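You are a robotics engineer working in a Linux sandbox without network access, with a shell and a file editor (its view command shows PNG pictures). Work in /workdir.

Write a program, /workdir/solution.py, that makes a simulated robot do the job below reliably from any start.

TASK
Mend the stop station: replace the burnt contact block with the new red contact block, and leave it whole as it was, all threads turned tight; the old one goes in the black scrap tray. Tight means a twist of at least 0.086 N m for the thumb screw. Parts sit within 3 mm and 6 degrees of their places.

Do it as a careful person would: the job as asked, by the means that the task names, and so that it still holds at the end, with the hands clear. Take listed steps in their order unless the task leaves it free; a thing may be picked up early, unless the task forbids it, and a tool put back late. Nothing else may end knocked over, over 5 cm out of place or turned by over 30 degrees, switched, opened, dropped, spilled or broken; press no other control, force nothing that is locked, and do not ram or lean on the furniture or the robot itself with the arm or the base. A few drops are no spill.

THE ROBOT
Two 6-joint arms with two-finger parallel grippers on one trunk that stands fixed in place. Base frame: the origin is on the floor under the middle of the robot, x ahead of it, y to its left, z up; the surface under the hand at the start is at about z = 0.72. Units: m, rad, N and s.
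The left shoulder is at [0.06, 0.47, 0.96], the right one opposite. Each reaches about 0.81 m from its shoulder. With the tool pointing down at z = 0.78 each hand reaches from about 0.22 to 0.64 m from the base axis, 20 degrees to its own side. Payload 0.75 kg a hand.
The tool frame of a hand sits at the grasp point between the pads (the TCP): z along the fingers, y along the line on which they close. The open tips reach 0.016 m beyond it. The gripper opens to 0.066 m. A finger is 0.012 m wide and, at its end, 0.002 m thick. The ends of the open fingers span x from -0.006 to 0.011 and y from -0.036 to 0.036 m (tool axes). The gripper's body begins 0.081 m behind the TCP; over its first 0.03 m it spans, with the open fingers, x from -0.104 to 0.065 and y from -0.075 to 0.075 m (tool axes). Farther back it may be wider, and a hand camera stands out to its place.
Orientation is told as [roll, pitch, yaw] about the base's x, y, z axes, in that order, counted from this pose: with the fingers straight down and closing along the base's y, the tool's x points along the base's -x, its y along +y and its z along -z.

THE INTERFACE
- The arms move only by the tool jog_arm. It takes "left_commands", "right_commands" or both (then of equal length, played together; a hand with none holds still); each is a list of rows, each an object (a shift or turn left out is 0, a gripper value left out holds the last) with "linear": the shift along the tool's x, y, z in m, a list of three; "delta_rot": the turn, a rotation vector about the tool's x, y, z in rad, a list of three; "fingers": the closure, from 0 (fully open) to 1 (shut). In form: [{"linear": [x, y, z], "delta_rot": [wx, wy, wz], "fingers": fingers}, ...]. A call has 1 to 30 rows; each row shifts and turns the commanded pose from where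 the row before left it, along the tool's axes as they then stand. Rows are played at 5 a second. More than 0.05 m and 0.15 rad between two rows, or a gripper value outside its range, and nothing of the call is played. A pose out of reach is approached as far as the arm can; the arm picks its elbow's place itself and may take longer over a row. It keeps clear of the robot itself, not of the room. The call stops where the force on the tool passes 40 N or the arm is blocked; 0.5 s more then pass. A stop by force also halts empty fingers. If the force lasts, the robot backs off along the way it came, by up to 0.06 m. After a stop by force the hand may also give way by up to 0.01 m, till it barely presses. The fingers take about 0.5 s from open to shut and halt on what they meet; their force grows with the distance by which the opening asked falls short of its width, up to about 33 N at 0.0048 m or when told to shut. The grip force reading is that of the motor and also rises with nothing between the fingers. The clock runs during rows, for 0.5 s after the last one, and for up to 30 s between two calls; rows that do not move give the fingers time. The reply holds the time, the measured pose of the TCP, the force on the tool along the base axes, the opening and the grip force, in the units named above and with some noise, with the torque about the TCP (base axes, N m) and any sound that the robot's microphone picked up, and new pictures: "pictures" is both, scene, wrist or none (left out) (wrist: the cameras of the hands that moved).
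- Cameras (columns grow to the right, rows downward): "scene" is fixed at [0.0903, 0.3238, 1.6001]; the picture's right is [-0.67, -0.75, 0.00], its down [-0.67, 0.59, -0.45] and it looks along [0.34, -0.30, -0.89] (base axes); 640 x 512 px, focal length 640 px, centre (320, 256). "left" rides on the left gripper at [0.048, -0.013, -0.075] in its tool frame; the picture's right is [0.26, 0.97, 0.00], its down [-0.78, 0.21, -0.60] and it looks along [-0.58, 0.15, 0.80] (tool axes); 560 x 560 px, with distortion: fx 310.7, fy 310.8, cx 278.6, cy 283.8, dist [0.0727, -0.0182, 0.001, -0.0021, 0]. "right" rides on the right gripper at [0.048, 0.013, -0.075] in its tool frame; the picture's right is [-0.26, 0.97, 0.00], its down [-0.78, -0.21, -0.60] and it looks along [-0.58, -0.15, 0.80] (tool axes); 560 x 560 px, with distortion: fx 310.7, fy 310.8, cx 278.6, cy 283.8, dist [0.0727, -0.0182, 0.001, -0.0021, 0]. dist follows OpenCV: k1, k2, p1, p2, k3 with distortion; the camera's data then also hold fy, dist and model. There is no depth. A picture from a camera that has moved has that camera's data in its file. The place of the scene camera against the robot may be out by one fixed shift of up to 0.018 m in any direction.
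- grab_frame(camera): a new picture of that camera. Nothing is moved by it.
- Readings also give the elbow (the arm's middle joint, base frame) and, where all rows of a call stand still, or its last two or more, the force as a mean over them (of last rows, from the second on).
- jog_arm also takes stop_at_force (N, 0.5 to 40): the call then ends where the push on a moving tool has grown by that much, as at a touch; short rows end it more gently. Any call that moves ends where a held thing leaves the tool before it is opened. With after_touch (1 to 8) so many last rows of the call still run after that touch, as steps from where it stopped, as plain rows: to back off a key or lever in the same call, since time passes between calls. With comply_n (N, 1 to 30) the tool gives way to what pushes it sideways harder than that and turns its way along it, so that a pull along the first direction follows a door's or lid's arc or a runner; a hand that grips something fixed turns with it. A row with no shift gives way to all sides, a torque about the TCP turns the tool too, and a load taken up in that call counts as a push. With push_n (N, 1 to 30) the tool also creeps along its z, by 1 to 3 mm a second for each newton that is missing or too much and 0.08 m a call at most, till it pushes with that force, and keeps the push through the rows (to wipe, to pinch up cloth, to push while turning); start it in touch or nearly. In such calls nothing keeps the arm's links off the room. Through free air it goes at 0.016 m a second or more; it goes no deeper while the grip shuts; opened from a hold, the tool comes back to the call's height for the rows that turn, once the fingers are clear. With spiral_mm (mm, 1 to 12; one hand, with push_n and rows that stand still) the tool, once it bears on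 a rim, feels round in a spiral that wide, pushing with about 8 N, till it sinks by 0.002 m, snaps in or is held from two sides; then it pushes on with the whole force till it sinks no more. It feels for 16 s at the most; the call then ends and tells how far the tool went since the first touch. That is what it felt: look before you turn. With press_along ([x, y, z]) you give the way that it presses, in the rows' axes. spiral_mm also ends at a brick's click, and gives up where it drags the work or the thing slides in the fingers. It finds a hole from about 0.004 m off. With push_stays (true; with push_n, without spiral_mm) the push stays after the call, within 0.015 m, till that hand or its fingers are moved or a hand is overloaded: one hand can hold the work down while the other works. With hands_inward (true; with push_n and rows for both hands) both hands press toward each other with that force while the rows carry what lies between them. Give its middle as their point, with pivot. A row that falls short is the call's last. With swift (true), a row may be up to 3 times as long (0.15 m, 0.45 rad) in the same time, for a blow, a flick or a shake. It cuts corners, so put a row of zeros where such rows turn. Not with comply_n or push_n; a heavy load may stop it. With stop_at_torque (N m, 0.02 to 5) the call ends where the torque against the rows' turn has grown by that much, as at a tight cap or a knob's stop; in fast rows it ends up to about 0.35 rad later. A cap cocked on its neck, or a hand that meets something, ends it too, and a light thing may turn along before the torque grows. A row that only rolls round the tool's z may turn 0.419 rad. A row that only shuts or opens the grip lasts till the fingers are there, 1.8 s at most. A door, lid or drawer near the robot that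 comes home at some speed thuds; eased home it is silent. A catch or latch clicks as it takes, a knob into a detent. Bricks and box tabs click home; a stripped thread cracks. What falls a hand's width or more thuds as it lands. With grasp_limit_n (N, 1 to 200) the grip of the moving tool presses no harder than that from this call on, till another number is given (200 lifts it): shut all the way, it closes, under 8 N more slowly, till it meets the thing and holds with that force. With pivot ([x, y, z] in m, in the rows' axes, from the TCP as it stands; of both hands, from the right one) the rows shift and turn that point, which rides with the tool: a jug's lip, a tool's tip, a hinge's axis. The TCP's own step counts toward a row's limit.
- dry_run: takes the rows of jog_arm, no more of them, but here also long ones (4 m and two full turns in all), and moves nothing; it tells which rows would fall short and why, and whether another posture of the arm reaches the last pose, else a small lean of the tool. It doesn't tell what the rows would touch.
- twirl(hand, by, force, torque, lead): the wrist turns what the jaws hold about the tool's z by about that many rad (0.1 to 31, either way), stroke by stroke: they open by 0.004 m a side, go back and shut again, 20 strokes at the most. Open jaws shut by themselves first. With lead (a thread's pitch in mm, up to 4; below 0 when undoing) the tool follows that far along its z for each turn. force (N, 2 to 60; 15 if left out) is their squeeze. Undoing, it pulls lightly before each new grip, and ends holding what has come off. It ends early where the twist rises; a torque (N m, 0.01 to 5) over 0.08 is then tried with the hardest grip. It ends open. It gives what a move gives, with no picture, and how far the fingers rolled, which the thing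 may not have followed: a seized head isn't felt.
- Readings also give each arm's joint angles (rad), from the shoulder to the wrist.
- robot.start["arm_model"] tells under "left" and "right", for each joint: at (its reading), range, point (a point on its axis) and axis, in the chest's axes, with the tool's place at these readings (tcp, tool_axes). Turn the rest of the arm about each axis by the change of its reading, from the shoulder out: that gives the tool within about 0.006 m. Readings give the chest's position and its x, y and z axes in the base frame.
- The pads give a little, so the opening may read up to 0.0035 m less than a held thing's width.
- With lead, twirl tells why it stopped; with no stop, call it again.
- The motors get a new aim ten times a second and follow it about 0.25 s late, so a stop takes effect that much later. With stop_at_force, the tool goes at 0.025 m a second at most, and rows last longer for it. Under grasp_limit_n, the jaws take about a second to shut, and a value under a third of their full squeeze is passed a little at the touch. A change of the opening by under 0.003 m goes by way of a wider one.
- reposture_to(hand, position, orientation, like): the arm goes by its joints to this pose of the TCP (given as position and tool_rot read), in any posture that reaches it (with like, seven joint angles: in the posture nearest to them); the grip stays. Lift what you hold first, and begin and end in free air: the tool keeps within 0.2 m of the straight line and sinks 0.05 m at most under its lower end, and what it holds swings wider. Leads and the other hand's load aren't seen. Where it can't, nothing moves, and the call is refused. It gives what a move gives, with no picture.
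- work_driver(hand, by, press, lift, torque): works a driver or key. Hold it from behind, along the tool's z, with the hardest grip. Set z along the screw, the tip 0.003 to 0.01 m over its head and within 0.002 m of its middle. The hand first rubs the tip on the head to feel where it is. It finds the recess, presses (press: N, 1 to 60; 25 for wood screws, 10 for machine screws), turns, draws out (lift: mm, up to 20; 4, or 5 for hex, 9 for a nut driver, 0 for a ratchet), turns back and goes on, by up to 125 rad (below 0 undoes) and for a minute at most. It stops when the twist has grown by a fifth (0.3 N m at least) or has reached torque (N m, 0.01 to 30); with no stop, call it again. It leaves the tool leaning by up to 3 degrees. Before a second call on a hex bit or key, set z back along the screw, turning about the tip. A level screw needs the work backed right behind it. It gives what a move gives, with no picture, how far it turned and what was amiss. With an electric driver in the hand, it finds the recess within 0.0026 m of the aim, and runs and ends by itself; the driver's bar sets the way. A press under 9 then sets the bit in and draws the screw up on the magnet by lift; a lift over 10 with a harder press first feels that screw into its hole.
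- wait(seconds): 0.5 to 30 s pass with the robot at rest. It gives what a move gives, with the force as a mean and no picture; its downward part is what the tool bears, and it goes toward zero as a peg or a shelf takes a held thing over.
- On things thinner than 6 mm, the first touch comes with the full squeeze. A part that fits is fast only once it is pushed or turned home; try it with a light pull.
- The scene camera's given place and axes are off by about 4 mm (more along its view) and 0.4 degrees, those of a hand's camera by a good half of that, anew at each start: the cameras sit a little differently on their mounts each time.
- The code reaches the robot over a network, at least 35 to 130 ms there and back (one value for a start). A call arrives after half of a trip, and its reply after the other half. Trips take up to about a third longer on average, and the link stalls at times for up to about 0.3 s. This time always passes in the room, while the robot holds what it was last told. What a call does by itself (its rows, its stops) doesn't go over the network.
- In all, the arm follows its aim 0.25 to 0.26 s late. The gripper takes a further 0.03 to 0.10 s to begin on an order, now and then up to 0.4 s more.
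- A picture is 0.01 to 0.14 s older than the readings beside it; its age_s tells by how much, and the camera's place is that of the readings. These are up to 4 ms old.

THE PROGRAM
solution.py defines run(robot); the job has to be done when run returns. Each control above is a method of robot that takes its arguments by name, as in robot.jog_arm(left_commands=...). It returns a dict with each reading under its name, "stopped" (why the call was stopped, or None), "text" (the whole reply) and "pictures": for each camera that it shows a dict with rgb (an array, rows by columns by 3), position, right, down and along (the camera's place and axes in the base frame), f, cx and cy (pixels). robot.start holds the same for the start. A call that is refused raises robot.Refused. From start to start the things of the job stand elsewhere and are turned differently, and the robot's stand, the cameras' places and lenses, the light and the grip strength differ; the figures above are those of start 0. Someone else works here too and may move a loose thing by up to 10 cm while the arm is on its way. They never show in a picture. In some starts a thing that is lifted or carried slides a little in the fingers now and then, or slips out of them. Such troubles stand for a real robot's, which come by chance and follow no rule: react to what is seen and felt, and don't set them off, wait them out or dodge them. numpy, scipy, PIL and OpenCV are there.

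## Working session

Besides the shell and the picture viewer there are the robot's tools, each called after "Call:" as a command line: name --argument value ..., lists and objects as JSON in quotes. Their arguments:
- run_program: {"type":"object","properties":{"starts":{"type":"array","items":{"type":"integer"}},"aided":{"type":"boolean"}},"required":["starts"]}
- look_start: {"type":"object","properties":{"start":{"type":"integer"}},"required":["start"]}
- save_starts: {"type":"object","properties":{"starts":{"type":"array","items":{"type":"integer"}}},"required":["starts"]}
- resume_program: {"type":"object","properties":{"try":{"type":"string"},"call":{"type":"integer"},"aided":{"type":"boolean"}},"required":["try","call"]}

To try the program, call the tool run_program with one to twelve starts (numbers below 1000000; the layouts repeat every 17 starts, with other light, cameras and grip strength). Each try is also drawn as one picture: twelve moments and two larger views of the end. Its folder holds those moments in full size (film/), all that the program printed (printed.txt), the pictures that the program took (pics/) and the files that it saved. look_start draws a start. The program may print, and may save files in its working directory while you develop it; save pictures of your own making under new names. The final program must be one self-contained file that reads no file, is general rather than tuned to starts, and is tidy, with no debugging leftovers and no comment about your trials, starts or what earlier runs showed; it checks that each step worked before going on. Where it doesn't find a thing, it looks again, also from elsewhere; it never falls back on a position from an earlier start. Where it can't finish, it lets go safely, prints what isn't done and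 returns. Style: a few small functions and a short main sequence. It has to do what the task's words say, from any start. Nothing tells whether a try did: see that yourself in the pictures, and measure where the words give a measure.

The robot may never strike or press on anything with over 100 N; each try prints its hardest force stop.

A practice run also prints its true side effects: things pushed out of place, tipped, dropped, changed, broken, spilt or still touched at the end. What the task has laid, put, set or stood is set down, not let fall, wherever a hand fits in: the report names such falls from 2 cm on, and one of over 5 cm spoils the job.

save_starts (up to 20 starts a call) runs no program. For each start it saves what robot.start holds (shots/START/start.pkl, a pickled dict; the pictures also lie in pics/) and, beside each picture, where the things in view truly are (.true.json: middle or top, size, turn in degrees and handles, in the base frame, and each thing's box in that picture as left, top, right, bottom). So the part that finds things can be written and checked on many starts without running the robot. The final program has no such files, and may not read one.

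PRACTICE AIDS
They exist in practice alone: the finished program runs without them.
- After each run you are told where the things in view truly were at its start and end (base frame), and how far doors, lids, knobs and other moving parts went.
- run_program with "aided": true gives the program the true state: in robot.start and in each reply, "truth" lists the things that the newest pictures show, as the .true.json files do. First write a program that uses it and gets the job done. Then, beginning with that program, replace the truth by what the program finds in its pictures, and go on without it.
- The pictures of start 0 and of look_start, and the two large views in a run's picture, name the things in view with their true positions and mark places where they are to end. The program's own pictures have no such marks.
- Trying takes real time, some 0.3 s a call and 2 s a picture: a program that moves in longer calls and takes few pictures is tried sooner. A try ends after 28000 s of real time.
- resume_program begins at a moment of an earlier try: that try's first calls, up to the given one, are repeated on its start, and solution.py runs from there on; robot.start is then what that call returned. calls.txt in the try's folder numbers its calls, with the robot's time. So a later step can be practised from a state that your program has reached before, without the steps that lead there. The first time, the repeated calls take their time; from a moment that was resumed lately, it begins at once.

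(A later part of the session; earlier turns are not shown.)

```bash
cd /workdir; ls; wc -l dev/*.py; ls runs | tail -20; cat mk.sh
```

```text
dev
dev_v1
mk.sh
pics
runs
shots
solution.py
start0
tmp
   89 dev/a_geom.py
  251 dev/b_vis.py
  198 dev/c_arm.py
   19 dev/crop.py
  199 dev/d_find.py
   98 dev/dbg.py
  226 dev/e_hand.py
  320 dev/f_job.py
   24 dev/geo.py
   11 dev/mont.py
    9 dev/show.py
   17 dev/x_dry.py
   21 dev/x_tw.py
 1482 total
026_start3
026_start9
027_start110
027_start129
027_start18
027_start36
027_start55
027_start74
028_start129
029_start0
029_start18
030_start129
030_start148
030_start166
030_start184
030_start202
030_start220
030_start36
030_start55
030_start92
cat dev/a_geom.py dev/b_vis.py dev/c_arm.py dev/d_find.py dev/e_hand.py dev/f_job.py "$@" > solution.py
```

```bash
cd /workdir; cat dev/a_geom.py dev/c_arm.py
```

```text
"""Mends the stop station: opens it, swaps the burnt contact block for the new one, and closes it again."""
from dataclasses import dataclass

import cv2
import numpy as np
from scipy.ndimage import gaussian_filter1d, map_coordinates
from scipy.optimize import least_squares
from scipy.spatial.transform import Rotation

MM, DEG = 1e-3, np.pi / 180
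TABLE = 0.72
DOWN = np.diag([-1.0, 1.0, -1.0])


class Trouble(Exception):
    """A step that could not be done."""


# ---------------------------------------------------------------- geometry

def rot(v):
    return Rotation.from_rotvec(v).as_matrix()


def rotvec(R):
    return Rotation.from_matrix(R).as_rotvec()


def pose(R=np.eye(3), p=(0, 0, 0)):
    T = np.eye(4)
    T[:3, :3], T[:3, 3] = R, p
    return T


def inv(T):
    return pose(T[:3, :3].T, -T[:3, :3].T @ T[:3, 3])


def apply(T, points):
    return np.asarray(points) @ T[:3, :3].T + T[:3, 3]


def nudged(T, x):
    """T shifted by x[:3] and turned about its own origin by x[3:], both in the outer axes."""
    return pose(rot(x[3:]) @ T[:3, :3], T[:3, 3] + x[:3])


def difference(A, B):
    """The nudge that takes B to A."""
    return np.r_[A[:3, 3] - B[:3, 3], rotvec(A[:3, :3] @ B[:3, :3].T)]


def raised(T, dz):
    return pose(T[:3, :3], T[:3, 3] + [0, 0, dz])


def turned(T, angle):
    return T @ pose(rot([0, 0, angle]))


def on_table(x, y, yaw):
    return pose(rot([0, 0, yaw]), [x, y, TABLE])


def yaw_of(T):
    return np.arctan2(-T[0, 1], T[1, 1])


def wrap(angle, period=2 * np.pi):
    return (angle + period / 2) % period - period / 2


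def upright(p, yaw):
    """The tool at p, fingers straight down."""
    return pose(rot([0, 0, yaw]) @ DOWN, p)


def lathe(x, y, profile, n=32):
    """Points of an upright round body; all in mm, the profile as (radius, height) pairs."""
    a = np.arange(n) * 2 * np.pi / n
    return MM * np.vstack([np.c_[x + r * np.cos(a), y + r * np.sin(a), np.full(n, z)] for r, z in profile])


def box(half_x, half_y, z0, z1, x=0, y=0, bevel=0):
    """Corners of a box with bevelled edges; all in mm."""
    signs = np.array([[a, b, c] for a in (-1, 1) for b in (-1, 1) for c in (-1, 1)])
    halves = np.array([half_x, half_y, (z1 - z0) / 2]) - (bevel * (1 - np.eye(3)) if bevel else np.zeros((1, 3)))
    return MM * ((halves[:, None] * signs).reshape(-1, 3) + [x, y, (z0 + z1) / 2])



# ---------------------------------------------------------------- moving

JOINTS = [0, 1, 3, 4, 5, 6]
STICK = np.array([2.5, 10, 6, 3, 3.5, 3]) * 1e-3            # by how much a joint's aim must lead before it moves
MISREAD = np.array([1.2, 0.5, 0.7, 3, 1.7, 2]) * DEG        # by how much a joint's reading is usually off
RAIL, PADDLE = box(20, 80, -91, -89), box(22, 28, -111, -81, -82)       # the gripper's wide parts, in the tool frame
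TRUNK_FRONT, TRUNK_TOP = 0.19, 0.94
OPEN, FULL = 0.066, 200
STILL = {'linear': [0, 0, 0]}
CLEAR, HIGH = TABLE + 0.125, TABLE + 0.25                   # heights over the things at hand, and over the furniture
EYES = [(0.08, 0, 0.33), (0.22, 0.08, 0.36), (0, -0.08, 0.33), (0.14, -0.03, 0.24), (0.03, 0.03, 0.23)]


def grip_row(gap):
    return {'fingers': float(np.clip(1 - gap / OPEN, 0, 1))}


def roll_rows(angle):
    n = int(abs(angle) / 0.41) + 1
    return [{'delta_rot': [0, 0, angle / n]}] * n


class Hand:
    """One arm. Its poses are true ones: its joints' readings are corrected by what its camera has shown."""

    def __init__(self, robot, side):
        self.robot, self.side, self.other = robot, side, None
        model, chest = robot.start['arm_model'][side], np.array(robot.start['chest position'])
        self.zero, self.limits = np.array(model['at'])[JOINTS], np.array(model['range'])[JOINTS]
        self.points, self.axes = np.array(model['point'])[JOINTS] + chest, np.array(model['axis'])[JOINTS]
        self.axes /= np.linalg.norm(self.axes, axis=1)[:, None]
        self.home = pose(Rotation.from_matrix(np.array(model['tool_axes']).T).as_matrix(), model['tcp'] + chest)
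        self.limits += np.outer([0.05, 0.025, 0.25, 0.05, 0.05, 0.05], [1, -1])
        self.limits[3], self.limits[4, 0] = (-1.6, 1.6), 0.25               # a straight wrist would flip over
        self.shoulder, self.offsets, self.lead = self.points[1], np.zeros(6), np.zeros(6)
        self.load, self.hold, self.state, self.heard = None, np.eye(4), 'busy', ''
        self.note(robot.start)
        self.mount = inv(self.pose) @ View(robot.start['pictures'][side]).camera

    def note(self, reply):
        """Takes in the readings of a reply."""
        turn = Rotation.from_euler('xyz', reply[self.side + '_tool_rot']).as_matrix()
        read = pose(turn @ DOWN, reply[self.side + '_position'])
        self.joints = self.solve(read, np.array(reply[self.side + '_joint angles'])[JOINTS])
        self.gap = reply[self.side + '_finger_gap']
        self.heard += str(reply.get('heard') or '')
        return reply

    @property
    def pose(self):
        return self.forward(self.joints + self.offsets)[0]

    def bearing(self, point):
        return np.arctan2(point[1] - self.shoulder[1], point[0] - self.shoulder[0])

    def distance(self, points):
        return np.linalg.norm(np.asarray(points)[..., :2] - self.shoulder[:2], axis=-1)

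    def forward(self, joints):
        """The tool's pose at these joint angles, and its Jacobian."""
        T, axes, points = np.eye(4), [], []
        for R, axis, point in zip(rot(self.axes * (joints - self.zero)[:, None]), self.axes, self.points):
            axes.append(T[:3, :3] @ axis)
            points.append(apply(T, point))
            T = T @ pose(R, point - R @ point)
        T = T @ self.home
        return T, np.vstack([np.cross(axes, T[:3, 3] - points).T, np.transpose(axes)])

    def solve(self, target, joints):
        for _ in range(25):
            T, J = self.forward(joints)
            miss = difference(target, T)
            if abs(miss).max() < 1e-6:
                break
            step = np.linalg.solve(J.T @ J + 1e-5 * np.eye(6), J.T @ miss)
            joints = joints + step / max(1, abs(step).max() / 0.4)
        return joints

    def joints_for(self, target):
        """The joint readings for a pose; None where it is out of reach."""
        bearing = self.bearing(target[:3, 3])
        swing, roll = bearing * self.axes[0, 2], wrap(yaw_of(target) - bearing) * np.sign(self.axes[5, 2])
        true = self.solve(target, np.array([swing, 0.5, 1.4, 0, 1.2, roll]))
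        joints = true - self.offsets
        body = apply(self.forward(joints)[0], np.vstack([RAIL, PADDLE * [0.7, 0.5, 1]]))
        fits = ((joints > self.limits[:, 0]) & (joints < self.limits[:, 1])).all()
        clear = ((body[:, 0] > TRUNK_FRONT) | (body[:, 2] > TRUNK_TOP)).all()
        return joints if fits and clear and abs(difference(target, self.forward(true)[0])).max() < 1e-4 else None

    def reaches(self, target):
        return self.joints_for(target) is not None

    def jog(self, rows, **options):
        self.state = 'busy'
        return self.note(self.robot.jog_arm(**{self.side + '_commands': rows}, **options))

    def play(self, rows, **options):
        """Plays rows that must not be cut short."""
        for i in range(0, len(rows), 30):
            stopped = self.jog(rows[i:i + 30], **options)['stopped']
            if stopped:
                self.lead = np.zeros(6)
                raise Trouble(f'the {self.side} hand was {stopped}')

    def follow(self, path):
        """Plays a list of aims, the first of which is the present one."""
        steps = [inv(a) @ b for a, b in zip(path, path[1:])]
        self.play([{'linear': T[:3, 3].tolist(), 'delta_rot': rotvec(T[:3, :3]).tolist()} for T in steps])

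    def move(self, target, step=0.03):
        """Goes straight to a pose, leading each joint by as much as its friction holds it back."""
        goal = self.joints_for(target)
        if goal is None:
            raise Trouble(f'the {self.side} hand cannot reach {target[:3, 3].round(3)}')
        aim = goal + STICK * np.clip((goal - self.joints) / 1.5e-3, -1, 1)
        first, last = self.forward(self.joints + self.lead)[0], self.forward(aim)[0]
        turn = (aim[0] - self.joints[0]) * self.axes[0, 2] + (aim[5] - self.joints[5]) * self.axes[5, 2]
        turn += wrap(yaw_of(last) - yaw_of(first) - turn)
        rest = difference(last, nudged(first, np.r_[0, 0, 0, 0, 0, turn]))
        step *= min(1, goal[2] / 1.4, max(self.joints[2], 0.3) / 1.4)       # a stretched elbow has to turn faster
        n = int(max(np.linalg.norm(rest[:3]) / step, (abs(turn) + np.linalg.norm(rest[3:])) / 0.13)) + 1
        self.follow([nudged(nudged(first, np.r_[0, 0, 0, 0, 0, turn * t]), rest * t) for t in np.linspace(0, 1, n + 1)])
        self.lead = np.clip(aim - self.joints, -STICK, STICK)
        if not self.near(target, 0.03):
            raise Trouble(f'the {self.side} hand fell short of {target[:3, 3].round(3)}')

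    def near(self, target, slack):
        miss = difference(target, self.pose)
        return np.linalg.norm(miss[:3]) < slack and np.linalg.norm(miss[3:]) < slack / 0.07

    def settle(self, target, slack=0.7 * MM, step=0.007):
        """Moves to a pose and corrects until the readings agree with it."""
        for _ in range(6):
            if not self.near(target, slack):
                self.move(target, step)

    def relax(self):
        """Takes the lead off the joints, so that they do not creep on."""
        self.follow([self.forward(self.joints + self.lead)[0], self.forward(self.joints)[0]])
        self.lead = np.zeros(6)

    def press(self, force, **options):
        """Creeps straight down until the tool, or what it holds, presses with this force."""
        self.play([STILL] * 10, push_n=force, press_along=(-self.pose[2, :3]).tolist(), **options)

    def drawn_in(self, target):
        """The pose, drawn toward the shoulder till it is in reach."""
        inward = rot([0, 0, self.bearing(target[:3, 3])]) @ [-5 * MM, 0, 0]
        choices = (pose(target[:3, :3], target[:3, 3] + k * inward) for k in range(60))
        return next(filter(self.reaches, choices), target)

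    def rise(self, z, step=0.03):
        if self.pose[2, 3] < z - 5 * MM:
            self.move(self.drawn_in(raised(self.pose, z - self.pose[2, 3])), step)

    def hover(self, target, z=CLEAR):
        """Goes up to a clear height, and across to over a pose."""
        self.other.park()
        self.rise(z)
        self.move(self.drawn_in(raised(target, z - target[2, 3])), 0.015 if self.load else 0.03)

    def overlook(self, point, eye=EYES[0]):
        """Goes to where the camera has a point in view; the eye is told as (back, aside, up) from the point."""
        self.other.park()
        back = max(min(eye[0], self.distance(point) - 0.2), 0.03)
        for more in np.arange(0, 0.4, 0.02):
            sight = rot([0, 0, self.bearing(point)]) @ [back + more, -eye[1], -eye[2]]
            lean = np.arctan2(np.hypot(*sight[:2]), eye[2]) - 19 * DEG
            R = rot([0, 0, np.arctan2(sight[1], sight[0])]) @ rot([0, -lean, 0]) @ DOWN
            target = pose(R, np.r_[point[:2], TABLE] - sight - R @ self.mount[:3, 3])
            if self.reaches(target):
                break
        self.rise(CLEAR)
        self.move(target)

    def park(self):
        if self.state == 'busy':
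            self.rise(CLEAR)
            self.rise(HIGH)
            self.move(upright([self.shoulder[0] + 0.27, self.shoulder[1], HIGH + 0.07], 0))
            self.state = 'parked'

    def fingers(self, gap, squeeze=FULL):
        self.play([grip_row(gap)], grasp_limit_n=squeeze)

    def twist(self):
        """The torque on the tool about the vertical, as a mean of some readings."""
        return np.mean([self.jog([STILL])[self.side + '_wrist_torque'][2] for _ in range(6)])

    def view(self):
        """A new picture from the hand."""
        view = View(self.jog([STILL] * 2, pictures='wrist')['pictures'][self.side])
        view.camera = self.pose @ self.mount
        for hand in (self,) if self.other.state == 'parked' else (self, self.other):
            view.covers += [apply(inv(view.camera) @ hand.pose, body) for body in finger_bodies(hand.gap)]
        return view
```

```bash
cd /workdir; cat dev/b_vis.py
```

```text
# ---------------------------------------------------------------- shapes of the things
# A shape is a list of convex parts (colour, points); a part without a colour only hides others.
# The station's parts share one frame: on the table under the middle of the lid, x toward the blue button.

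SCREWS = [(-95, -26), (-95, 26), (95, 26), (95, -26)]
RED_SEATS, SEAT_FLOOR, SEAT_RIM = (-67, -33), 4, 11
BUTTON = [(12.2, 66.3), (12.2, 73.65), (11.3, 75.2)]
MUSHROOM = [(13.2, 66.6), (18.7, 73.7), (18.7, 81.4), (17.7, 82.4), (10.2, 86.2)]
LID = ([('yellow', box(104.9, 35.9, 23.65, 57)), ('red', lathe(-50, 0, MUSHROOM)),
        ('green', lathe(0, 0, BUTTON)), ('blue', lathe(50, 0, BUTTON))]
       + [(None, lathe(x, y, [(8, 57), (8, 77)], 12)) for x, y in SCREWS])
PLATE = ([('white', box(81.85, 28.95, 34.4, 37.8))]
         + [('shade', lathe(x, 0, [(9, 37.8), (9, 40.1)])) for x in (-50, 0, 50)]
         + [(None, box(2.5, 13, 37.8, 48.5, x)) for x in (-25, 25)])
BOSSES = ([('white', lathe(x, y, [(6.2, 22.1)], 20)) for x, y in SCREWS]
          + [('shade', lathe(x, y, [(3, 21.3)], 16)) for x, y in SCREWS])
TRAY = [('dark', box(50, 37.5, 0, 24, bevel=2))]
BURNT = [('rust', box(6.9, 16.9, 0, 28, bevel=1.2))]


def block(colour, x=0, foot=0):
    return ([(colour, box(6.9, 16.9, foot, foot + 28, x, bevel=1.2)), ('white', box(3.5, 4.5, foot + 28, foot + 30, x))]
            + [('yellow', lathe(x, y, [(3.15, foot + 28.2)], 16)) for y in (-11.5, 11.5)])


def open_base(sound=(), hidden=()):
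    """The base with sound red blocks in some seats, and blocks that only hide in others."""
    blocks = [('blue', 50), ('green', 2)] + [('red', x) for x in sound]
    seats = blocks[:2] + [('red', x) for x in RED_SEATS]
    return (BOSSES + [part for colour, x in blocks for part in block(colour, x, SEAT_FLOOR)]
            + [(colour, box(9.2, 19.8, 4.5, 11.2, x)) for colour, x in seats]
            + [(None, box(7, 17, SEAT_FLOOR, 34, x)) for x in hidden]
            + [(None, lathe(x, y, [(3, 4), (3, 42)], 8)) for x, y in ((25, -23), (-25, 23))])


def finger_edges(gap):
    """Short pieces of the fingertips' outline, in the tool frame."""
    pieces, t = [], np.linspace(0.15, 0.9, 8)[:, None]
    for s in (-1, 1):
        front, back, outer = np.array([[7.9, 0, 16.4], [-1.55, -0.2 * s, 16], [7.63, 2.5 * s, 16.4]])
        for a, b in ((front, back), (back, back + [-8.5, 2.2 * s, -25]), (outer + [5.2, 10.3 * s, -25], outer)):
            pieces.append(np.stack([a + t * (b - a), a + (t + 0.01 * s) * (b - a)], 1) * MM + [0, s * gap / 2, 0])
    return np.concatenate(pieces)


def finger_bodies(gap):
    """Convex bodies that cover the fingers, in the tool frame."""
    blade = [[9, -0.5, 17], [-3, -0.5, 17], [9, 3, 17], [-26, 3, -55], [22, 30, -50], [26, 4, -45], [-15, 30, -55]]
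    root = [[24, 3, -25], [24, 32, -30], [-30, 3, -60], [-30, 40, -60], [30, 3, -62], [30, 40, -62]]
    return [(np.array(b) * MM + [0, gap / 2, 0]) * [1, s, 1] for s in (-1, 1) for b in (blade, root)]


# ---------------------------------------------------------------- seeing

HUES = {
    'yellow': lambda r, g, b: np.minimum(r - b, 1.5 * (g - b)),
    'red': lambda r, g, b: r - 1.4 * g,
    'rust': lambda r, g, b: 1.5 * np.minimum(r - g, 2 * (r - g) - 2 * abs(g - b)),
    'green': lambda r, g, b: np.minimum(g - r, 1.5 * (g - b)),
    'blue': lambda r, g, b: b - r,
}
GREYS = {
    'dark': lambda r, g, b: 110 - np.maximum(np.maximum(r, g), b),
    'white': lambda r, g, b: np.minimum(np.minimum(r, g), b),
    'shade': lambda r, g, b: 255 - np.minimum(np.minimum(r, g), b),
}


def hull(points):
    """Indices and flat coordinates of the outline of points in a camera's frame."""
    flat = points[:, :2] / np.maximum(points[:, 2:], 0.004)
    order = cv2.convexHull(flat.astype(np.float32), returnPoints=False)[:, 0]
    return order, flat[order]


def within(polygon, points, margin):
    side = np.roll(polygon, -1, 0) - polygon
    out = side[:, ::-1] * [1, -1] / (np.linalg.norm(side, axis=1)[:, None] + 1e-12)
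    return (points @ out.T < (polygon * out).sum(1) + margin).all(-1)


class View:
    """A picture with its camera's pose, and the bodies (in the camera's frame) that cover a part of it."""

    def __init__(self, picture):
        self.rgb = picture['rgb'].astype(np.float32)
        axes = np.column_stack([picture['right'], picture['down'], picture['along']])
        self.camera = pose(Rotation.from_matrix(axes).as_matrix(), picture['position'])
        self.focal = np.array([picture['f'], picture.get('fy', picture['f'])])
        self.centre = np.array([picture['cx'], picture['cy']])
        self.dist = np.array(picture.get('dist', np.zeros(5)), float)
        self.covers, self.layers = [], {}

    def layer(self, colour):
        """How strongly each pixel has this colour."""
        if colour not in self.layers:
            gain = np.sqrt(220 / (self.rgb.max(2) + 20)) if colour in HUES else 1     # evens out light and shade
            self.layers[colour] = np.maximum({**HUES, **GREYS}[colour](*np.moveaxis(self.rgb, 2, 0)), 0) * gain
        return self.layers[colour]

    def pixels(self, local):
        """Where points in the camera's frame show."""
        x, y = np.moveaxis(local[..., :2] / np.maximum(local[..., 2:], 0.004), -1, 0)
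        k1, k2, p1, p2, k3 = self.dist
        r = np.minimum(x * x + y * y, 3)
        g = 1 + r * (k1 + r * (k2 + r * k3))
        bent = [x * g + 2 * p1 * x * y + p2 * (r + 2 * x * x), y * g + 2 * p2 * x * y + p1 * (r + 2 * y * y)]
        return np.stack(bent, -1) * self.focal + self.centre

    def shows(self, local):
        """Which points in the camera's frame are in the picture and not covered."""
        pixels, flat = self.pixels(local), local[..., :2] / np.maximum(local[..., 2:], 0.004)
        shows = (local[..., 2] > 0.02) & (pixels > 6).all(-1) & (pixels < np.array(self.rgb.shape[1::-1]) - 7).all(-1)
        for body in self.covers:
            shows &= ~within(hull(body)[1], flat, 4 / self.focal[0])
        return shows

    def sample(self, image, points):
        """An image's values at a grid of points in the room, and which of them show."""
        local = apply(inv(self.camera), points)
        return cv2.remap(image, self.pixels(local).astype(np.float32), None, cv2.INTER_LINEAR), self.shows(local)

    def normals(self, pieces):
        pixels = self.pixels(pieces)
        along = pixels[:, 1] - pixels[:, 0]
        return pixels[:, 0], along[:, ::-1] * [1, -1] / (np.linalg.norm(along, axis=1)[:, None] + 1e-12)

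    def edges(self, colour, pixels, normals, reach):
        """The steps out of this colour near the pixels, along the normals, and which are clear."""
        t = np.arange(-reach - 3, reach + 3.01, 0.5)
        line = pixels[:, None] + t[:, None] * normals[:, None]
        side = (normals[:, ::-1] * [1, -1])[:, None]
        profile = sum(map_coordinates(self.layer(colour), (line + k * side).T[::-1], order=1, mode='nearest').T
                      for k in (-1, 0, 1)) / 3
        fall = -2 * gaussian_filter1d(profile, 1.6, axis=1, order=1, mode='nearest')
        i, k = np.arange(len(pixels)), 6 + (fall * np.exp(-0.5 * (t / reach) ** 2))[:, 6:-6].argmax(1)
        for _ in range(2):
            k = k - 1 + np.argmax([fall[i, k - 1], fall[i, k], fall[i, k + 1]], 0)
        a, b, c = fall[i, k - 1], fall[i, k], fall[i, k + 1]
        offset = t[k] + 0.25 * np.clip((a - c) / np.minimum(a - 2 * b + c, -1e-6), -2, 2)
        return pixels + offset[:, None] * normals, b > 5


def outline(view, shape, to_camera):
    """For each coloured part, the points of its outline that show: (colour, points, pixels, normals)."""
    hulls, tops = [hull(apply(to_camera, points)) for _, points in shape], [points[:, 2].max() for _, points in shape]
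    for k, (colour, points) in enumerate(shape):
        if colour is None:
            continue
        order, flat = hulls[k]
        count = np.clip(np.linalg.norm(np.roll(flat, -1, 0) - flat, axis=1) * view.focal[0] / 4, 1, 90).astype(int)
        a, b = points[np.repeat(order, count)], points[np.repeat(np.roll(order, -1), count)]
        t = np.concatenate([(np.arange(n) + 0.5) / n for n in count])[:, None]
        pieces = np.stack([a + t * (b - a), a + (t + 0.01) * (b - a)], 1)
        local = apply(to_camera, pieces)
        shows, flat = view.shows(local[:, 0]), local[:, 0, :2] / local[:, 0, 2:]
        for j, (other, _) in enumerate(shape):
            under = shows & ((pieces[:, 0, 2] < tops[j] - MM) | (other == colour))
            if j != k and under.any():
                shows[under] = ~within(hulls[j][1], flat[under], 3 / view.focal[0])
        if shows.any():
            yield colour, pieces[shows, 0], *view.normals(local[shows])


def robust_step(misses, x, spread, scale):
    """One Gauss-Newton step on pixel misses that ignores outliers; x is held to 0 by `spread`."""
    r = misses(x)
    J = np.array([(misses(x + step) - r) / 1e-6 for step in 1e-6 * np.eye(len(x))]).T
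    weight, prior = 0.25 / (scale ** 2 + r ** 2), 1 / spread ** 2
    return x - np.linalg.solve(J.T @ (J * weight[:, None]) + np.diag(prior), J.T @ (weight * r) + prior * x)


def fit(view, shape, place, spread, reach=16):
    """Fits a shape's outline to the picture, within `spread` of a place. Gives the share that matches, and the pose."""
    x, to_camera = np.zeros(6), inv(view.camera)
    while reach > 1.9:
        found = [(points, normals, *view.edges(colour, pixels, normals, round(reach)), np.full(len(points), len(points)))
                 for colour, points, pixels, normals in outline(view, shape, to_camera @ nudged(place, x))]
        if sum(part[3].sum() for part in found) < 12:
            return 0, place
        points, normals, targets, clear, sizes = map(np.concatenate, zip(*found))

        def misses(x):
            return ((view.pixels(apply(to_camera @ nudged(place, x), points)) - targets) * normals).sum(1) * clear

        for _ in range(3):
            x = robust_step(misses, x, spread, max(0.5, reach / 4))
        reach *= 0.75
    slack = 0.8 + 0.15 * MM * view.focal[0] / apply(to_camera @ place, points)[:, 2]
    return np.average(clear & (abs(misses(x)) < slack), weights=sizes ** -0.5), nudged(place, x)


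def refit(view, shape, place, spread):
    """Like fit, but where the match is poor it also starts from places round about."""
    best = fit(view, shape, place, spread)
    for a in np.arange(6) * np.pi / 3:
        if best[0] < 0.68:
            other = fit(view, shape, nudged(place, 6 * MM * np.r_[np.cos(a), np.sin(a), 0, 0, 0, 0]), spread)
            best = other if other[0] > best[0] + 0.03 else best
    return best


def true_mount(view, mount, gap):
    """The share of the fingertips' outline that matches, and the camera's place on the hand that they tell."""
    pieces, x = finger_edges(gap), np.zeros(3)
    for reach in (18, 14, 12, 9, 6, 4, 3):
        pixels, normals = view.normals(apply(inv(mount), pieces - x))
        targets, clear = view.edges('dark', pixels, -normals, reach)

        def misses(x):
            return ((view.pixels(apply(inv(mount), pieces[:, 0] - x)) - targets) * normals).sum(1) * clear

        for _ in range(3):
            x = robust_step(misses, x, np.full(3, 4 * MM), reach / 6)
    return np.mean(clear & (abs(misses(x)) < 0.7)), pose(p=x) @ mount


def stamp(flat):
    """A convex figure (corners in cells) as a mask centred on the cell (0, 0)."""
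    k = int(abs(flat).max()) + 4
    mask = np.zeros((2 * k + 1, 2 * k + 1), np.uint8)
    return cv2.fillConvexPoly(mask, cv2.convexHull(np.round((flat + k) * 16).astype(np.int32)), 1, shift=4)


def search(view, shape, middle, radius, turns, allowed):
    """The few level poses, within `radius` of a point, at which the shape's top faces stand out best."""
    span = max(np.linalg.norm(points[:, :2], axis=1).max() for _, points in shape)
    cell = 2 * MM if span < 0.05 else 3.5 * MM
    parts = [(colour, points) for colour, points in shape if colour and np.ptp(points[:, 0]) > 3.5 * cell]
    steps = np.arange(-radius - span - 5 * cell, radius + span + 5 * cell, cell)
    grid = np.dstack(np.meshgrid(steps, steps, [0.0])) + middle
    maps = [view.sample(view.layer(colour), grid + [0, 0, points[:, 2].max()]) for colour, points in parts]
    sight = (view.camera[:3, 3] - middle) / (view.camera[2, 3] - middle[2])
    scores = np.zeros((len(turns), *grid.shape[:2]), np.float32)
    for score, turn in zip(scores, turns):
        for (_, points), (values, shows) in zip(parts, maps):
            flat = (points @ rot([0, 0, turn]).T + sight * (points[:, 2:].max() - points[:, 2:]))[:, :2] / cell
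            shift = np.round(flat.mean(0)).astype(int)
            inside = stamp(flat - shift)
            ring = cv2.dilate(inside, np.ones((5, 5), np.uint8)) - inside
            (a, seen_a), (b, seen_b) = ([cv2.filter2D(np.float32(image), -1, mask / mask.sum()) for image in (values * shows, shows)]
                                        for mask in (inside, ring))
            contrast = np.tanh((a / (seen_a + 0.01) - b / (seen_b + 0.01)) / 70) * np.minimum(seen_a, seen_b)
            score += np.roll(contrast, -shift[::-1], (0, 1)) / len(parts)
    best = scores.max(0) * (np.linalg.norm(grid - middle, axis=2) < radius) * allowed(grid)
    for _ in range(3):
        i = np.unravel_index(best.argmax(), best.shape)
        if best[i] > 0.2:
            yield pose(rot([0, 0, turns[scores[:, i[0], i[1]].argmax()]]), grid[i])
        best[np.linalg.norm(grid - grid[i], axis=2) < 0.02] = 0
```

```bash
cd /workdir; cat dev/d_find.py
```

```text
# ---------------------------------------------------------------- finding things

LARGE = np.r_[5 * MM, 5 * MM, 1.2 * MM, 0.6 * DEG, 0.6 * DEG, 1.5 * DEG]     # how far a thing may be from where
SMALL = np.r_[4 * MM, 4 * MM, 0.8 * MM, 0.1 * DEG, 0.1 * DEG, 3 * DEG]       # it is expected, by its size
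CELL = 4 * MM
FIELD = np.dstack(np.meshgrid(np.arange(0.1, 0.7, CELL), np.arange(-0.4, 0.9, CELL), [TABLE]))


@dataclass(eq=False)
class Thing:
    """A shape, how it is gripped, and where it was last seen."""
    name: str
    shape: list
    spread: np.ndarray
    period: float = np.pi                       # the turn after which it looks the same
    height: float = 0                           # of the tool over its frame when gripped, mm
    yaws: tuple = (np.pi / 2, -np.pi / 2)
    leans: tuple = (0,)
    width: float = 0
    opening: float = OPEN
    squeeze: float = FULL
    place: np.ndarray = None
    rest: float = 0                             # the height of its frame over the table when at rest
    sure: bool = False

    @property
    def points(self):
        return np.vstack([points for _, points in self.shape])

    @property
    def level(self):
        """Its place, laid level on what it rests on."""
        return raised(on_table(*self.place[:2, 3], yaw_of(self.place)), self.rest)

    def at(self, x, y, z):
        return apply(self.place, np.array([x, y, z]) * MM)

    def beside(self, points, margin=5 * MM):
        """Which points lie outside its footprint."""
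        return (abs(apply(inv(self.level), points))[..., :2] > abs(self.points[:, :2]).max(0) + margin).any(-1)


def check_load(hand, view):
    """Sees whether the load has slid in the fingers; it then counts as covering a part of the view."""
    load, spread = hand.load, np.repeat([2 * MM, 3 * DEG], 3)
    if abs(hand.gap - load.width) > 4 * MM:
        raise Trouble(f'the {load.name} is not in the hand')
    kept = fit(view, load.shape, hand.pose @ hand.hold, spread / 1000, 2)[0]
    share, place = refit(view, load.shape, hand.pose @ hand.hold, spread)
    if share > max(kept + 0.15, 0.5):
        hand.hold = inv(hand.pose) @ place
    elif kept < 0.4:
        raise Trouble(f'the {load.name} does not show in the hand')
    view.covers += [apply(inv(view.camera) @ hand.pose @ hand.hold, points) for _, points in load.shape]


def picture(hand):
    view = hand.view()
    if hand.load:
        check_load(hand, view)
    return view


def look(hand, thing, radius=0):
    """Measures a thing's place anew from where the hand is, and searches within a radius if it has moved."""
    view = picture(hand)
    if hand.load and sum(len(part[1]) for part in outline(view, thing.shape, inv(view.camera) @ thing.level)) < 40:
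        return view                                                         # hidden by the load
    share, place = refit(view, thing.shape, thing.level, thing.spread)
    if share > 0.55:
        thing.place = place
    elif not (radius and spot(view, thing, thing.place[:3, 3], radius, thing.spread)):
        thing.sure = False
        raise Trouble(f'the {thing.name} is not where it was')
    return view


def spot(view, thing, middle, radius, spread, others=()):
    """Looks for a thing round a point in one view, but not on the other things. True if it is there."""
    if thing.place is not None:
        share, place = fit(view, thing.shape, thing.level, spread)
    if thing.place is None or share < 0.8:
        turns = np.arange(0, thing.period, 15 * DEG) + (0 if thing.place is None else yaw_of(thing.place)) - np.pi / 2
        places = search(view, thing.shape, np.r_[middle[:2], TABLE + thing.rest], radius, turns,
                        lambda grid: np.all([other.beside(grid) for other in others], 0))
        fits = [refit(view, thing.shape, place, spread * [2, 2, 1, 1, 1, 4]) for place in places]
        share, place = max(fits, key=lambda found: found[0], default=(0, None))
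    if share > 0.68:
        thing.place = place
    return share > 0.68


def locate(hands, thing, others):
    """Finds a thing roughly: in the scene camera's picture, or else by going over the table."""
    for hand in hands:
        hand.park()
    rough = np.r_[5 * MM, 5 * MM, 8 * MM, 3 * DEG, 3 * DEG, 3 * DEG]
    view = View(hands[0].robot.grab_frame(camera='scene')['pictures']['scene'])
    if spot(view, thing, [0.4, 0.12], 0.42, rough * [1, 1, 1, 0.2, 0.2, 1], others):
        return
    for point in [(0.32, 0.05), (0.48, 0.1), (0.45, 0.3), (0.3, 0.28), (0.3, 0.5), (0.3, -0.15), (0.48, -0.12)]:
        hand = min(hands, key=lambda hand: hand.distance(point))
        hand.overlook(point)
        if spot(picture(hand), thing, point, 0.16, rough, others):
            return
    raise Trouble(f'the {thing.name} is nowhere to be seen')


def find(hands, thing, others):
    """Finds a thing with the camera of the nearer free hand, where it was last seen or else anywhere on the table."""
    for attempt in range(2):
        if thing.place is None or attempt:
            locate(hands, thing, others)
        middle = thing.place[:3, 3]
        seer = min(hands, key=lambda hand: hand.distance(middle) + (hand.load is not None))
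        for eye in EYES[:3]:
            seer.overlook(middle, eye)
            if spot(picture(seer), thing, middle, 0.15, thing.spread, others):
                thing.sure = True
                return
    raise Trouble(f'the {thing.name} does not show from near')


def fit_joints(hands, lid, sightings):
    """Sets the joints' offsets and the lid's place so that all sightings agree. Gives what remains, in mm or degrees."""
    def misses(x):
        place, offsets = on_table(*x[12:]), dict(zip(hands, x[:12].reshape(2, 6)))
        return np.concatenate([difference(hand.forward(joints + offsets[hand])[0] @ hand.mount @ seen, place)
                               for hand, joints, seen in sightings]) / np.tile(np.repeat([MM, DEG], 3), len(sightings))

    first = np.r_[hands[0].offsets, hands[1].offsets, lid.place[:2, 3], yaw_of(lid.place)]
    x = least_squares(lambda x: np.r_[misses(x), 0.7 * x[:12] / np.tile(MISREAD, 2)], first, x_scale=0.01).x
    (hands[0].offsets, hands[1].offsets), lid.place = x[:12].reshape(2, 6), on_table(*x[12:])
    return abs(misses(x)).max()


def calibrate(hands, lid):
    """Learns where the cameras sit and how far the joints' readings are off, by viewing the lid from all round."""
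    locate(hands, lid, ())
    sightings, rough = [], np.r_[8 * MM, 8 * MM, 10 * MM, 5 * DEG, 5 * DEG, 3 * DEG]
    for hand in hands:
        hand.fingers(OPEN)
        best, hand.offsets = 0.5, np.zeros(6)
        for eye in EYES:
            middle = lid.place[:3, 3]
            hand.overlook(middle, eye)
            view = hand.view()
            share, mount = true_mount(view, hand.mount, hand.gap)
            if share > best:
                best, hand.mount = share, mount
            if spot(view, lid, middle, 0.12, rough):
                sightings.append((hand, hand.joints, inv(view.camera) @ lid.place))
                if fit_joints(hands, lid, sightings) > 5:
                    raise Trouble('the views of the lid do not agree')
        if best == 0.5 or sum(seer is hand for seer, _, _ in sightings) < 3:
            raise Trouble(f'the {hand.side} camera could not be calibrated')


def bare_table(view):
    """Which cells of the table show in a view, and which of them look bare."""
    image = np.log(cv2.GaussianBlur(view.rgb, (0, 0), 1.2) + 10)
    slope = np.hypot(*(cv2.Sobel(image.mean(2), -1, *order) for order in ((1, 0), (0, 1)))) / 8
    (colour, shows), (slope, _) = view.sample(image, FIELD), view.sample(cv2.dilate(slope, np.ones((3, 3))), FIELD)
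    eye, light = view.camera[:3, 3], colour.mean(2)
    shows &= np.linalg.norm(FIELD[..., :2] - eye[:2], axis=2) < 1.3 * (eye[2] - TABLE)
    tint = colour - light[..., None]
    grey = shows & (light > np.log(100)) & (np.linalg.norm(tint, axis=2) < 0.2)
    cast = np.median(tint[grey], 0) if grey.any() else 0
    return shows, (light > np.log(75)) & (np.linalg.norm(tint - cast, axis=2) < 0.07) & (slope < 0.03)


def survey(stands, station):
    """The cells of the table that are free, as seen from some stands (hand, point, eye); the station counts as free."""
    seen, taken = np.zeros((2, *FIELD.shape[:2]), bool)
    for hand, point, eye in stands:
        hand.overlook(point, eye)
        view = picture(hand)
        view.covers.append(apply(inv(view.camera) @ station.level, box(124, 48, 0, 60)))
        view.covers.append(apply(inv(view.camera) @ station.level, box(105, 36, 60, 90)))
        shows, bare = bare_table(view)
        seen, taken = seen | shows, taken | (shows & ~bare)
    free = (seen | ~station.beside(FIELD, 0.03)) & ~taken
    past_edge = (taken.sum(0) > 0.5 * seen.sum(0)) & (FIELD[0, :, 0] < min(station.place[0, 3] - 0.03, 0.33))
    return free & ~np.maximum.accumulate(past_edge[::-1])[::-1]


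def free_places(free, thing, yaws):
    """Places (x, y, yaw) all over the table, and the room that the thing would have round it at each."""
    room = cv2.distanceTransform(np.pad(free, 1).astype(np.uint8), cv2.DIST_L2, 5)[1:-1, 1:-1] * CELL
    half = abs(thing.points[:, :2]).max(0)
    footprint = np.dstack(np.meshgrid(*(np.linspace(-h, h, int(h / 0.012) + 2) for h in half), [0])).reshape(-1, 3)
    middles, places, rooms = FIELD[room > 0][::3], [], []
    for yaw in yaws:
        cells = (middles[:, None] + footprint @ rot([0, 0, yaw]).T - FIELD[0, 0]) / CELL
        rooms.append(map_coordinates(room, [cells[..., 1], cells[..., 0]], order=1).min(1))
        places.append(np.c_[middles[:, :2], np.full(len(middles), yaw)])
    return np.vstack(places), np.concatenate(rooms)
```

```bash
cd /workdir; cat dev/e_hand.py
```

```text
# ---------------------------------------------------------------- handling things

CARRY = 0.075                       # height of a carried thing's underside over the table
HEAD_TOP, HEAD_GRIP, HEAD_OPEN = 72, 79, 0.025
PITCH, TRAVEL, STROKE = 0.8, 5, 5.5
TIGHT = 0.086                       # the twist, N m, from which a screw counts as tight


def approach(hand, thing, local, heights):
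    """Brings the tool, or its load, down by steps (mm) to a pose in a thing's frame, measuring the thing at each."""
    for height in heights:
        target = raised(thing.place @ local, height * MM) @ inv(hand.hold)
        hand.settle(hand.drawn_in(target) if height > 15 else target, (0.6 + height / 25) * MM, (6 + height / 3) * MM)
        if height == 0:
            hand.relax()
        view = look(hand, thing, 0.03 * (height > 40))
    return view


def handiest(hand, groups, tool_for, station):
    """From the first group with a choice in reach, the one that keeps the gripper's broad side nearest the station."""
    def cost(choice):
        tool = tool_for(choice)
        roll = wrap(yaw_of(tool) - hand.bearing(tool[:3, 3]))
        return np.linalg.norm((apply(tool, [-0.1, 0, 0]) - station.place[:3, 3])[:2]) + 0.04 * abs(roll)

    for group in groups:
        choices = [choice for choice in group if hand.reaches(raised(tool_for(choice), 0.015))]
        if choices:
            return min(choices, key=cost)
    return None


def grip_on(hand, thing, station):
    """The tool's pose in a thing's frame at which the hand can grip it, leaning as little as it may; or None."""
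    groups = ([upright([0, 0, thing.height * MM], yaw) @ pose(rot([0, sign * lean * DEG, 0])) @ pose(p=[-3 * MM, 0, 0])
               for yaw in thing.yaws for sign in (1, -1)] for lean in thing.leans)
    return handiest(hand, groups, lambda grip: thing.place @ grip, station)


def landing(hand, place, station, leans=(0,)):
    """The pose in which the hand can set its load down on a place, tipping it as little as it may."""
    groups = ([turned(place, flip) @ pose(rot([sign * lean * DEG, 0, 0]))
               for flip in np.arange(len(hand.load.yaws)) * np.pi for sign in (1, -1)] for lean in leans)
    choice = handiest(hand, groups, lambda choice: choice @ inv(hand.hold), station)
    if choice is None:
        raise Trouble(f'the place for the {hand.load.name} is out of reach')
    return choice


def grasp(hand, thing, grip, guide):
    """Shuts the fingers on a thing, steering by a guide: the thing itself, or what it sits in."""
    if grip is None:
        raise Trouble(f'the {thing.name} is out of reach')
    inside = inv(guide.place) @ thing.place
    hand.hover(thing.place @ grip)
    hand.fingers(thing.opening)
    approach(hand, guide, inside @ grip, (45, 20, 0))
    thing.place = guide.place @ inside
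    hand.fingers(0, thing.squeeze)
    if abs(hand.gap - thing.width) > 3 * MM:
        raise Trouble(f'the fingers missed the {thing.name}')


def carry_height(hand):
    """The height of the tool at which its load clears the things on the table."""
    return hand.pose[2, 3] + TABLE + CARRY - apply(hand.pose @ hand.hold, hand.load.points)[:, 2].min()


def lift(hand, thing):
    hand.load, hand.hold = thing, inv(hand.pose) @ thing.place
    hand.rise(hand.pose[2, 3] + 0.015, 0.003)
    hand.rise(carry_height(hand), 0.012)
    picture(hand)


def carry(hand, place):
    hand.hover(place @ inv(hand.hold), carry_height(hand))


def release(hand, rest):
    """Opens the fingers and draws them up; the load then rests with its frame this high over the table."""
    thing = hand.load
    thing.place, thing.rest = hand.pose @ hand.hold, rest
    hand.load, hand.hold = None, np.eye(4)
    hand.fingers(thing.opening)
    hand.rise(hand.pose[2, 3] + 0.035, 0.007)


def set_down(hand, place, floor=0):
    """Lowers the load until a floor (so high over the table) bears it, and lets go."""
    thing = hand.load
    place = raised(place, TABLE + floor - apply(place, thing.points)[:, 2].min())
    carry(hand, place)
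    hand.move(raised(place, 0.012) @ inv(hand.hold), 0.012)
    hand.move(raised(place, 0.001) @ inv(hand.hold), 0.003)
    hand.press(4)
    if (hand.pose @ hand.hold)[2, 3] > place[2, 3] + 7 * MM:
        raise Trouble(f'the {thing.name} met something on its way down')
    release(hand, floor - thing.points[:, 2].min())


def push_home(hand, base, seat, mouth, force):
    """Steps the load down into a seat, which begins to guide it at the height of its mouth (mm), and lets go."""
    def stands_off(height):
        return 'snap' not in hand.heard and (hand.pose @ hand.hold - base.place @ seat)[2, 3] > height

    thing, hand.heard = hand.load, ''
    hand.settle(raised(base.place @ seat, (mouth + 4) * MM) @ inv(hand.hold), 0.5 * MM, 0.004)
    for height in np.arange(mouth + 2.5, -0.6, -1.5) * MM:
        hand.move(raised(base.place @ seat, height) @ inv(hand.hold), 0.001)
        if stands_off(height + 3.3 * MM):
            raise Trouble(f'the {thing.name} jams on its way in')
    hand.press(force)
    if stands_off(2.5 * MM):
        raise Trouble(f'the {thing.name} does not go home')
    release(hand, seat[2, 3])


def check_seated(hand, thing, base):
    look(hand, thing)
    miss = difference(thing.place, base.place)
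    if abs(miss[2]) > 2.5 * MM or np.linalg.norm(miss[3:5]) > 2 * DEG:
        raise Trouble(f'the {thing.name} does not sit flat on the base')


def rust_in(view, tray):
    """How much (square mm) of the tray's inside shows the colour of the burnt block."""
    inside = np.dstack(np.meshgrid(np.arange(-44, 45), np.arange(-32, 33), [18])) * MM
    rust, shows = view.sample(view.layer('rust'), apply(tray.place, inside))
    return ((rust > 40) & shows).sum()


def leaning_in(hand, base, seat):
    """A pose in the base's frame with the fingertips on the blue block, a bent wrist, and room over a seat."""
    def cost(tool):
        joints = hand.joints_for(raised(base.place @ tool, -5 * MM))
        if joints is None:
            return np.inf
        apart = abs(apply(inv(seat) @ tool, np.vstack([RAIL, PADDLE])))[:, None, :2] - [[0.08, 0.022], [0.028, 0.104]]
        room = np.linalg.norm(np.maximum(apart, 0), axis=2).min()
        return 0.03 * abs(joints[3]) - 0.15 * min(joints[4], 0.5) - 2 * min(room, 0.035)

    turns = [rot([0, 0, yaw * DEG]) @ rot([0, -lean * DEG, 0]) @ DOWN @ rot([0, 0, roll * DEG])
             for roll in (0, 45, -45) for lean in (45, 38, 31) for yaw in range(135, 226, 15)]
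    return min((pose(R, np.array([51, -10, 32]) * MM - R @ [7.5 * MM, 0, 16.4 * MM]) for R in turns), key=cost)


def hold_down(hand, base, seat):
    """Presses the base to the table with shut fingers, so that the other hand can pull a block from a seat."""
    place, local = base.place, leaning_in(hand, base, seat)
    hand.other.park()
    hand.rise(HIGH)
    hand.move(hand.drawn_in(raised(base.place @ local, 0.16)))
    approach(hand, base, local, (70,))
    hand.fingers(0)
    approach(hand, base, local, (25, 7))
    for height in (4, 1.5, -0.5):
        hand.move(raised(base.place @ local, height * MM), 0.002)
    hand.press(8, push_stays=True)
    if hand.pose[2, 3] < (base.place @ local)[2, 3] - 6 * MM:
        raise Trouble('the fingers slid off the blue block')
    hand.state, base.place = 'pressing', place


def screw_rise(hand, lid, screw):
    """How far (mm) a screw's head stands over the lid: the height at which its far rim shows against the yellow."""
    inward = np.arctan2(-screw[1] / 26, -screw[0] / 95)
    tools = [upright(np.r_[screw, 105] * MM, inward + turn * DEG) @ pose(p=[0.012, 0, 0]) for turn in (0, 35, -35)]
    local = next((tool for tool in tools if hand.reaches(hand.drawn_in(lid.place @ tool))), tools[0])
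    hand.hover(lid.place @ local)
    hand.fingers(OPEN)
    hand.settle(hand.drawn_in(lid.place @ local), 3 * MM, 0.02)
    view = look(hand, lid, 0.03)
    away = np.array(screw) * MM - apply(inv(lid.place), view.camera[:3, 3])[:2]
    a, rises = np.meshgrid(np.arctan2(away[1], away[0]) + np.linspace(-0.8, 0.8, 21), np.arange(-3, 15, 0.25))
    inner, outer = (view.sample(view.layer('yellow'), apply(lid.place, MM * np.dstack(
        [screw[0] + r * np.cos(a), screw[1] + r * np.sin(a), HEAD_TOP + rises])))[0] for r in (7.4, 8.6))
    return rises[(outer - inner).mean(1).argmax(), 0]


def over_screw(hand, lid, screw, height, way):
    """The tool over a screw, its wrist wound up for a stroke (way 1 tightens, -1 undoes)."""
    point = lid.at(*screw, height)
    return upright(point, hand.bearing(point) + way * STROKE / 2)


def reach_screw(hand, lid, screw, way):
    hand.hover(over_screw(hand, lid, screw, HEAD_GRIP, way))
    hand.fingers(HEAD_OPEN)
    hand.settle(over_screw(hand, lid, screw, HEAD_GRIP + 22, way), 1.5 * MM, 0.02)


def turn_screw(hand, lid, screw, rise, rows, squeeze, **stop):
    """Grips a screw's head and rolls the wrist. Gives the angle by which it rolled."""
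    look(hand, lid)
    target = upright(lid.at(*screw, HEAD_GRIP + rise), yaw_of(hand.pose))
    if not hand.near(target, 1.5 * MM):
        hand.settle(target, 0.9 * MM)
        hand.relax()
    before = hand.joints[5]
    stopped = hand.jog([grip_row(0)] + rows + [STILL], grasp_limit_n=squeeze, **stop)['stopped']
    if stopped:
        hand.lead = np.zeros(6)
    if not 0.012 < hand.gap < 0.018 or (stopped and 'torque' not in stopped):
        raise Trouble('the fingers lost the screw')
    return abs(hand.joints[5] - before)


def stroke(hand, lid, screw, rise, way, squeeze, **stop):
    """Turns a screw as far as the wrist goes, lets go and winds the wrist back. Gives the angle that it turned."""
    angle = turn_screw(hand, lid, screw, rise, roll_rows(way * STROKE), squeeze, **stop)
    hand.play([grip_row(HEAD_OPEN)] + roll_rows(-way * (angle if angle < STROKE - 0.05 else STROKE)))
    return angle


def pull_tight(hand, lid, screw, rise):
    """Turns a screw slowly on, so that the fingers slip if it is home. Gives the twist that it took."""
    turn_screw(hand, lid, screw, rise, roll_rows(0.15) * 6, 30)
    gripped = hand.twist()
    hand.fingers(HEAD_OPEN)
    twist = gripped - hand.twist()
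    hand.play(roll_rows(-0.9))
    return twist
```

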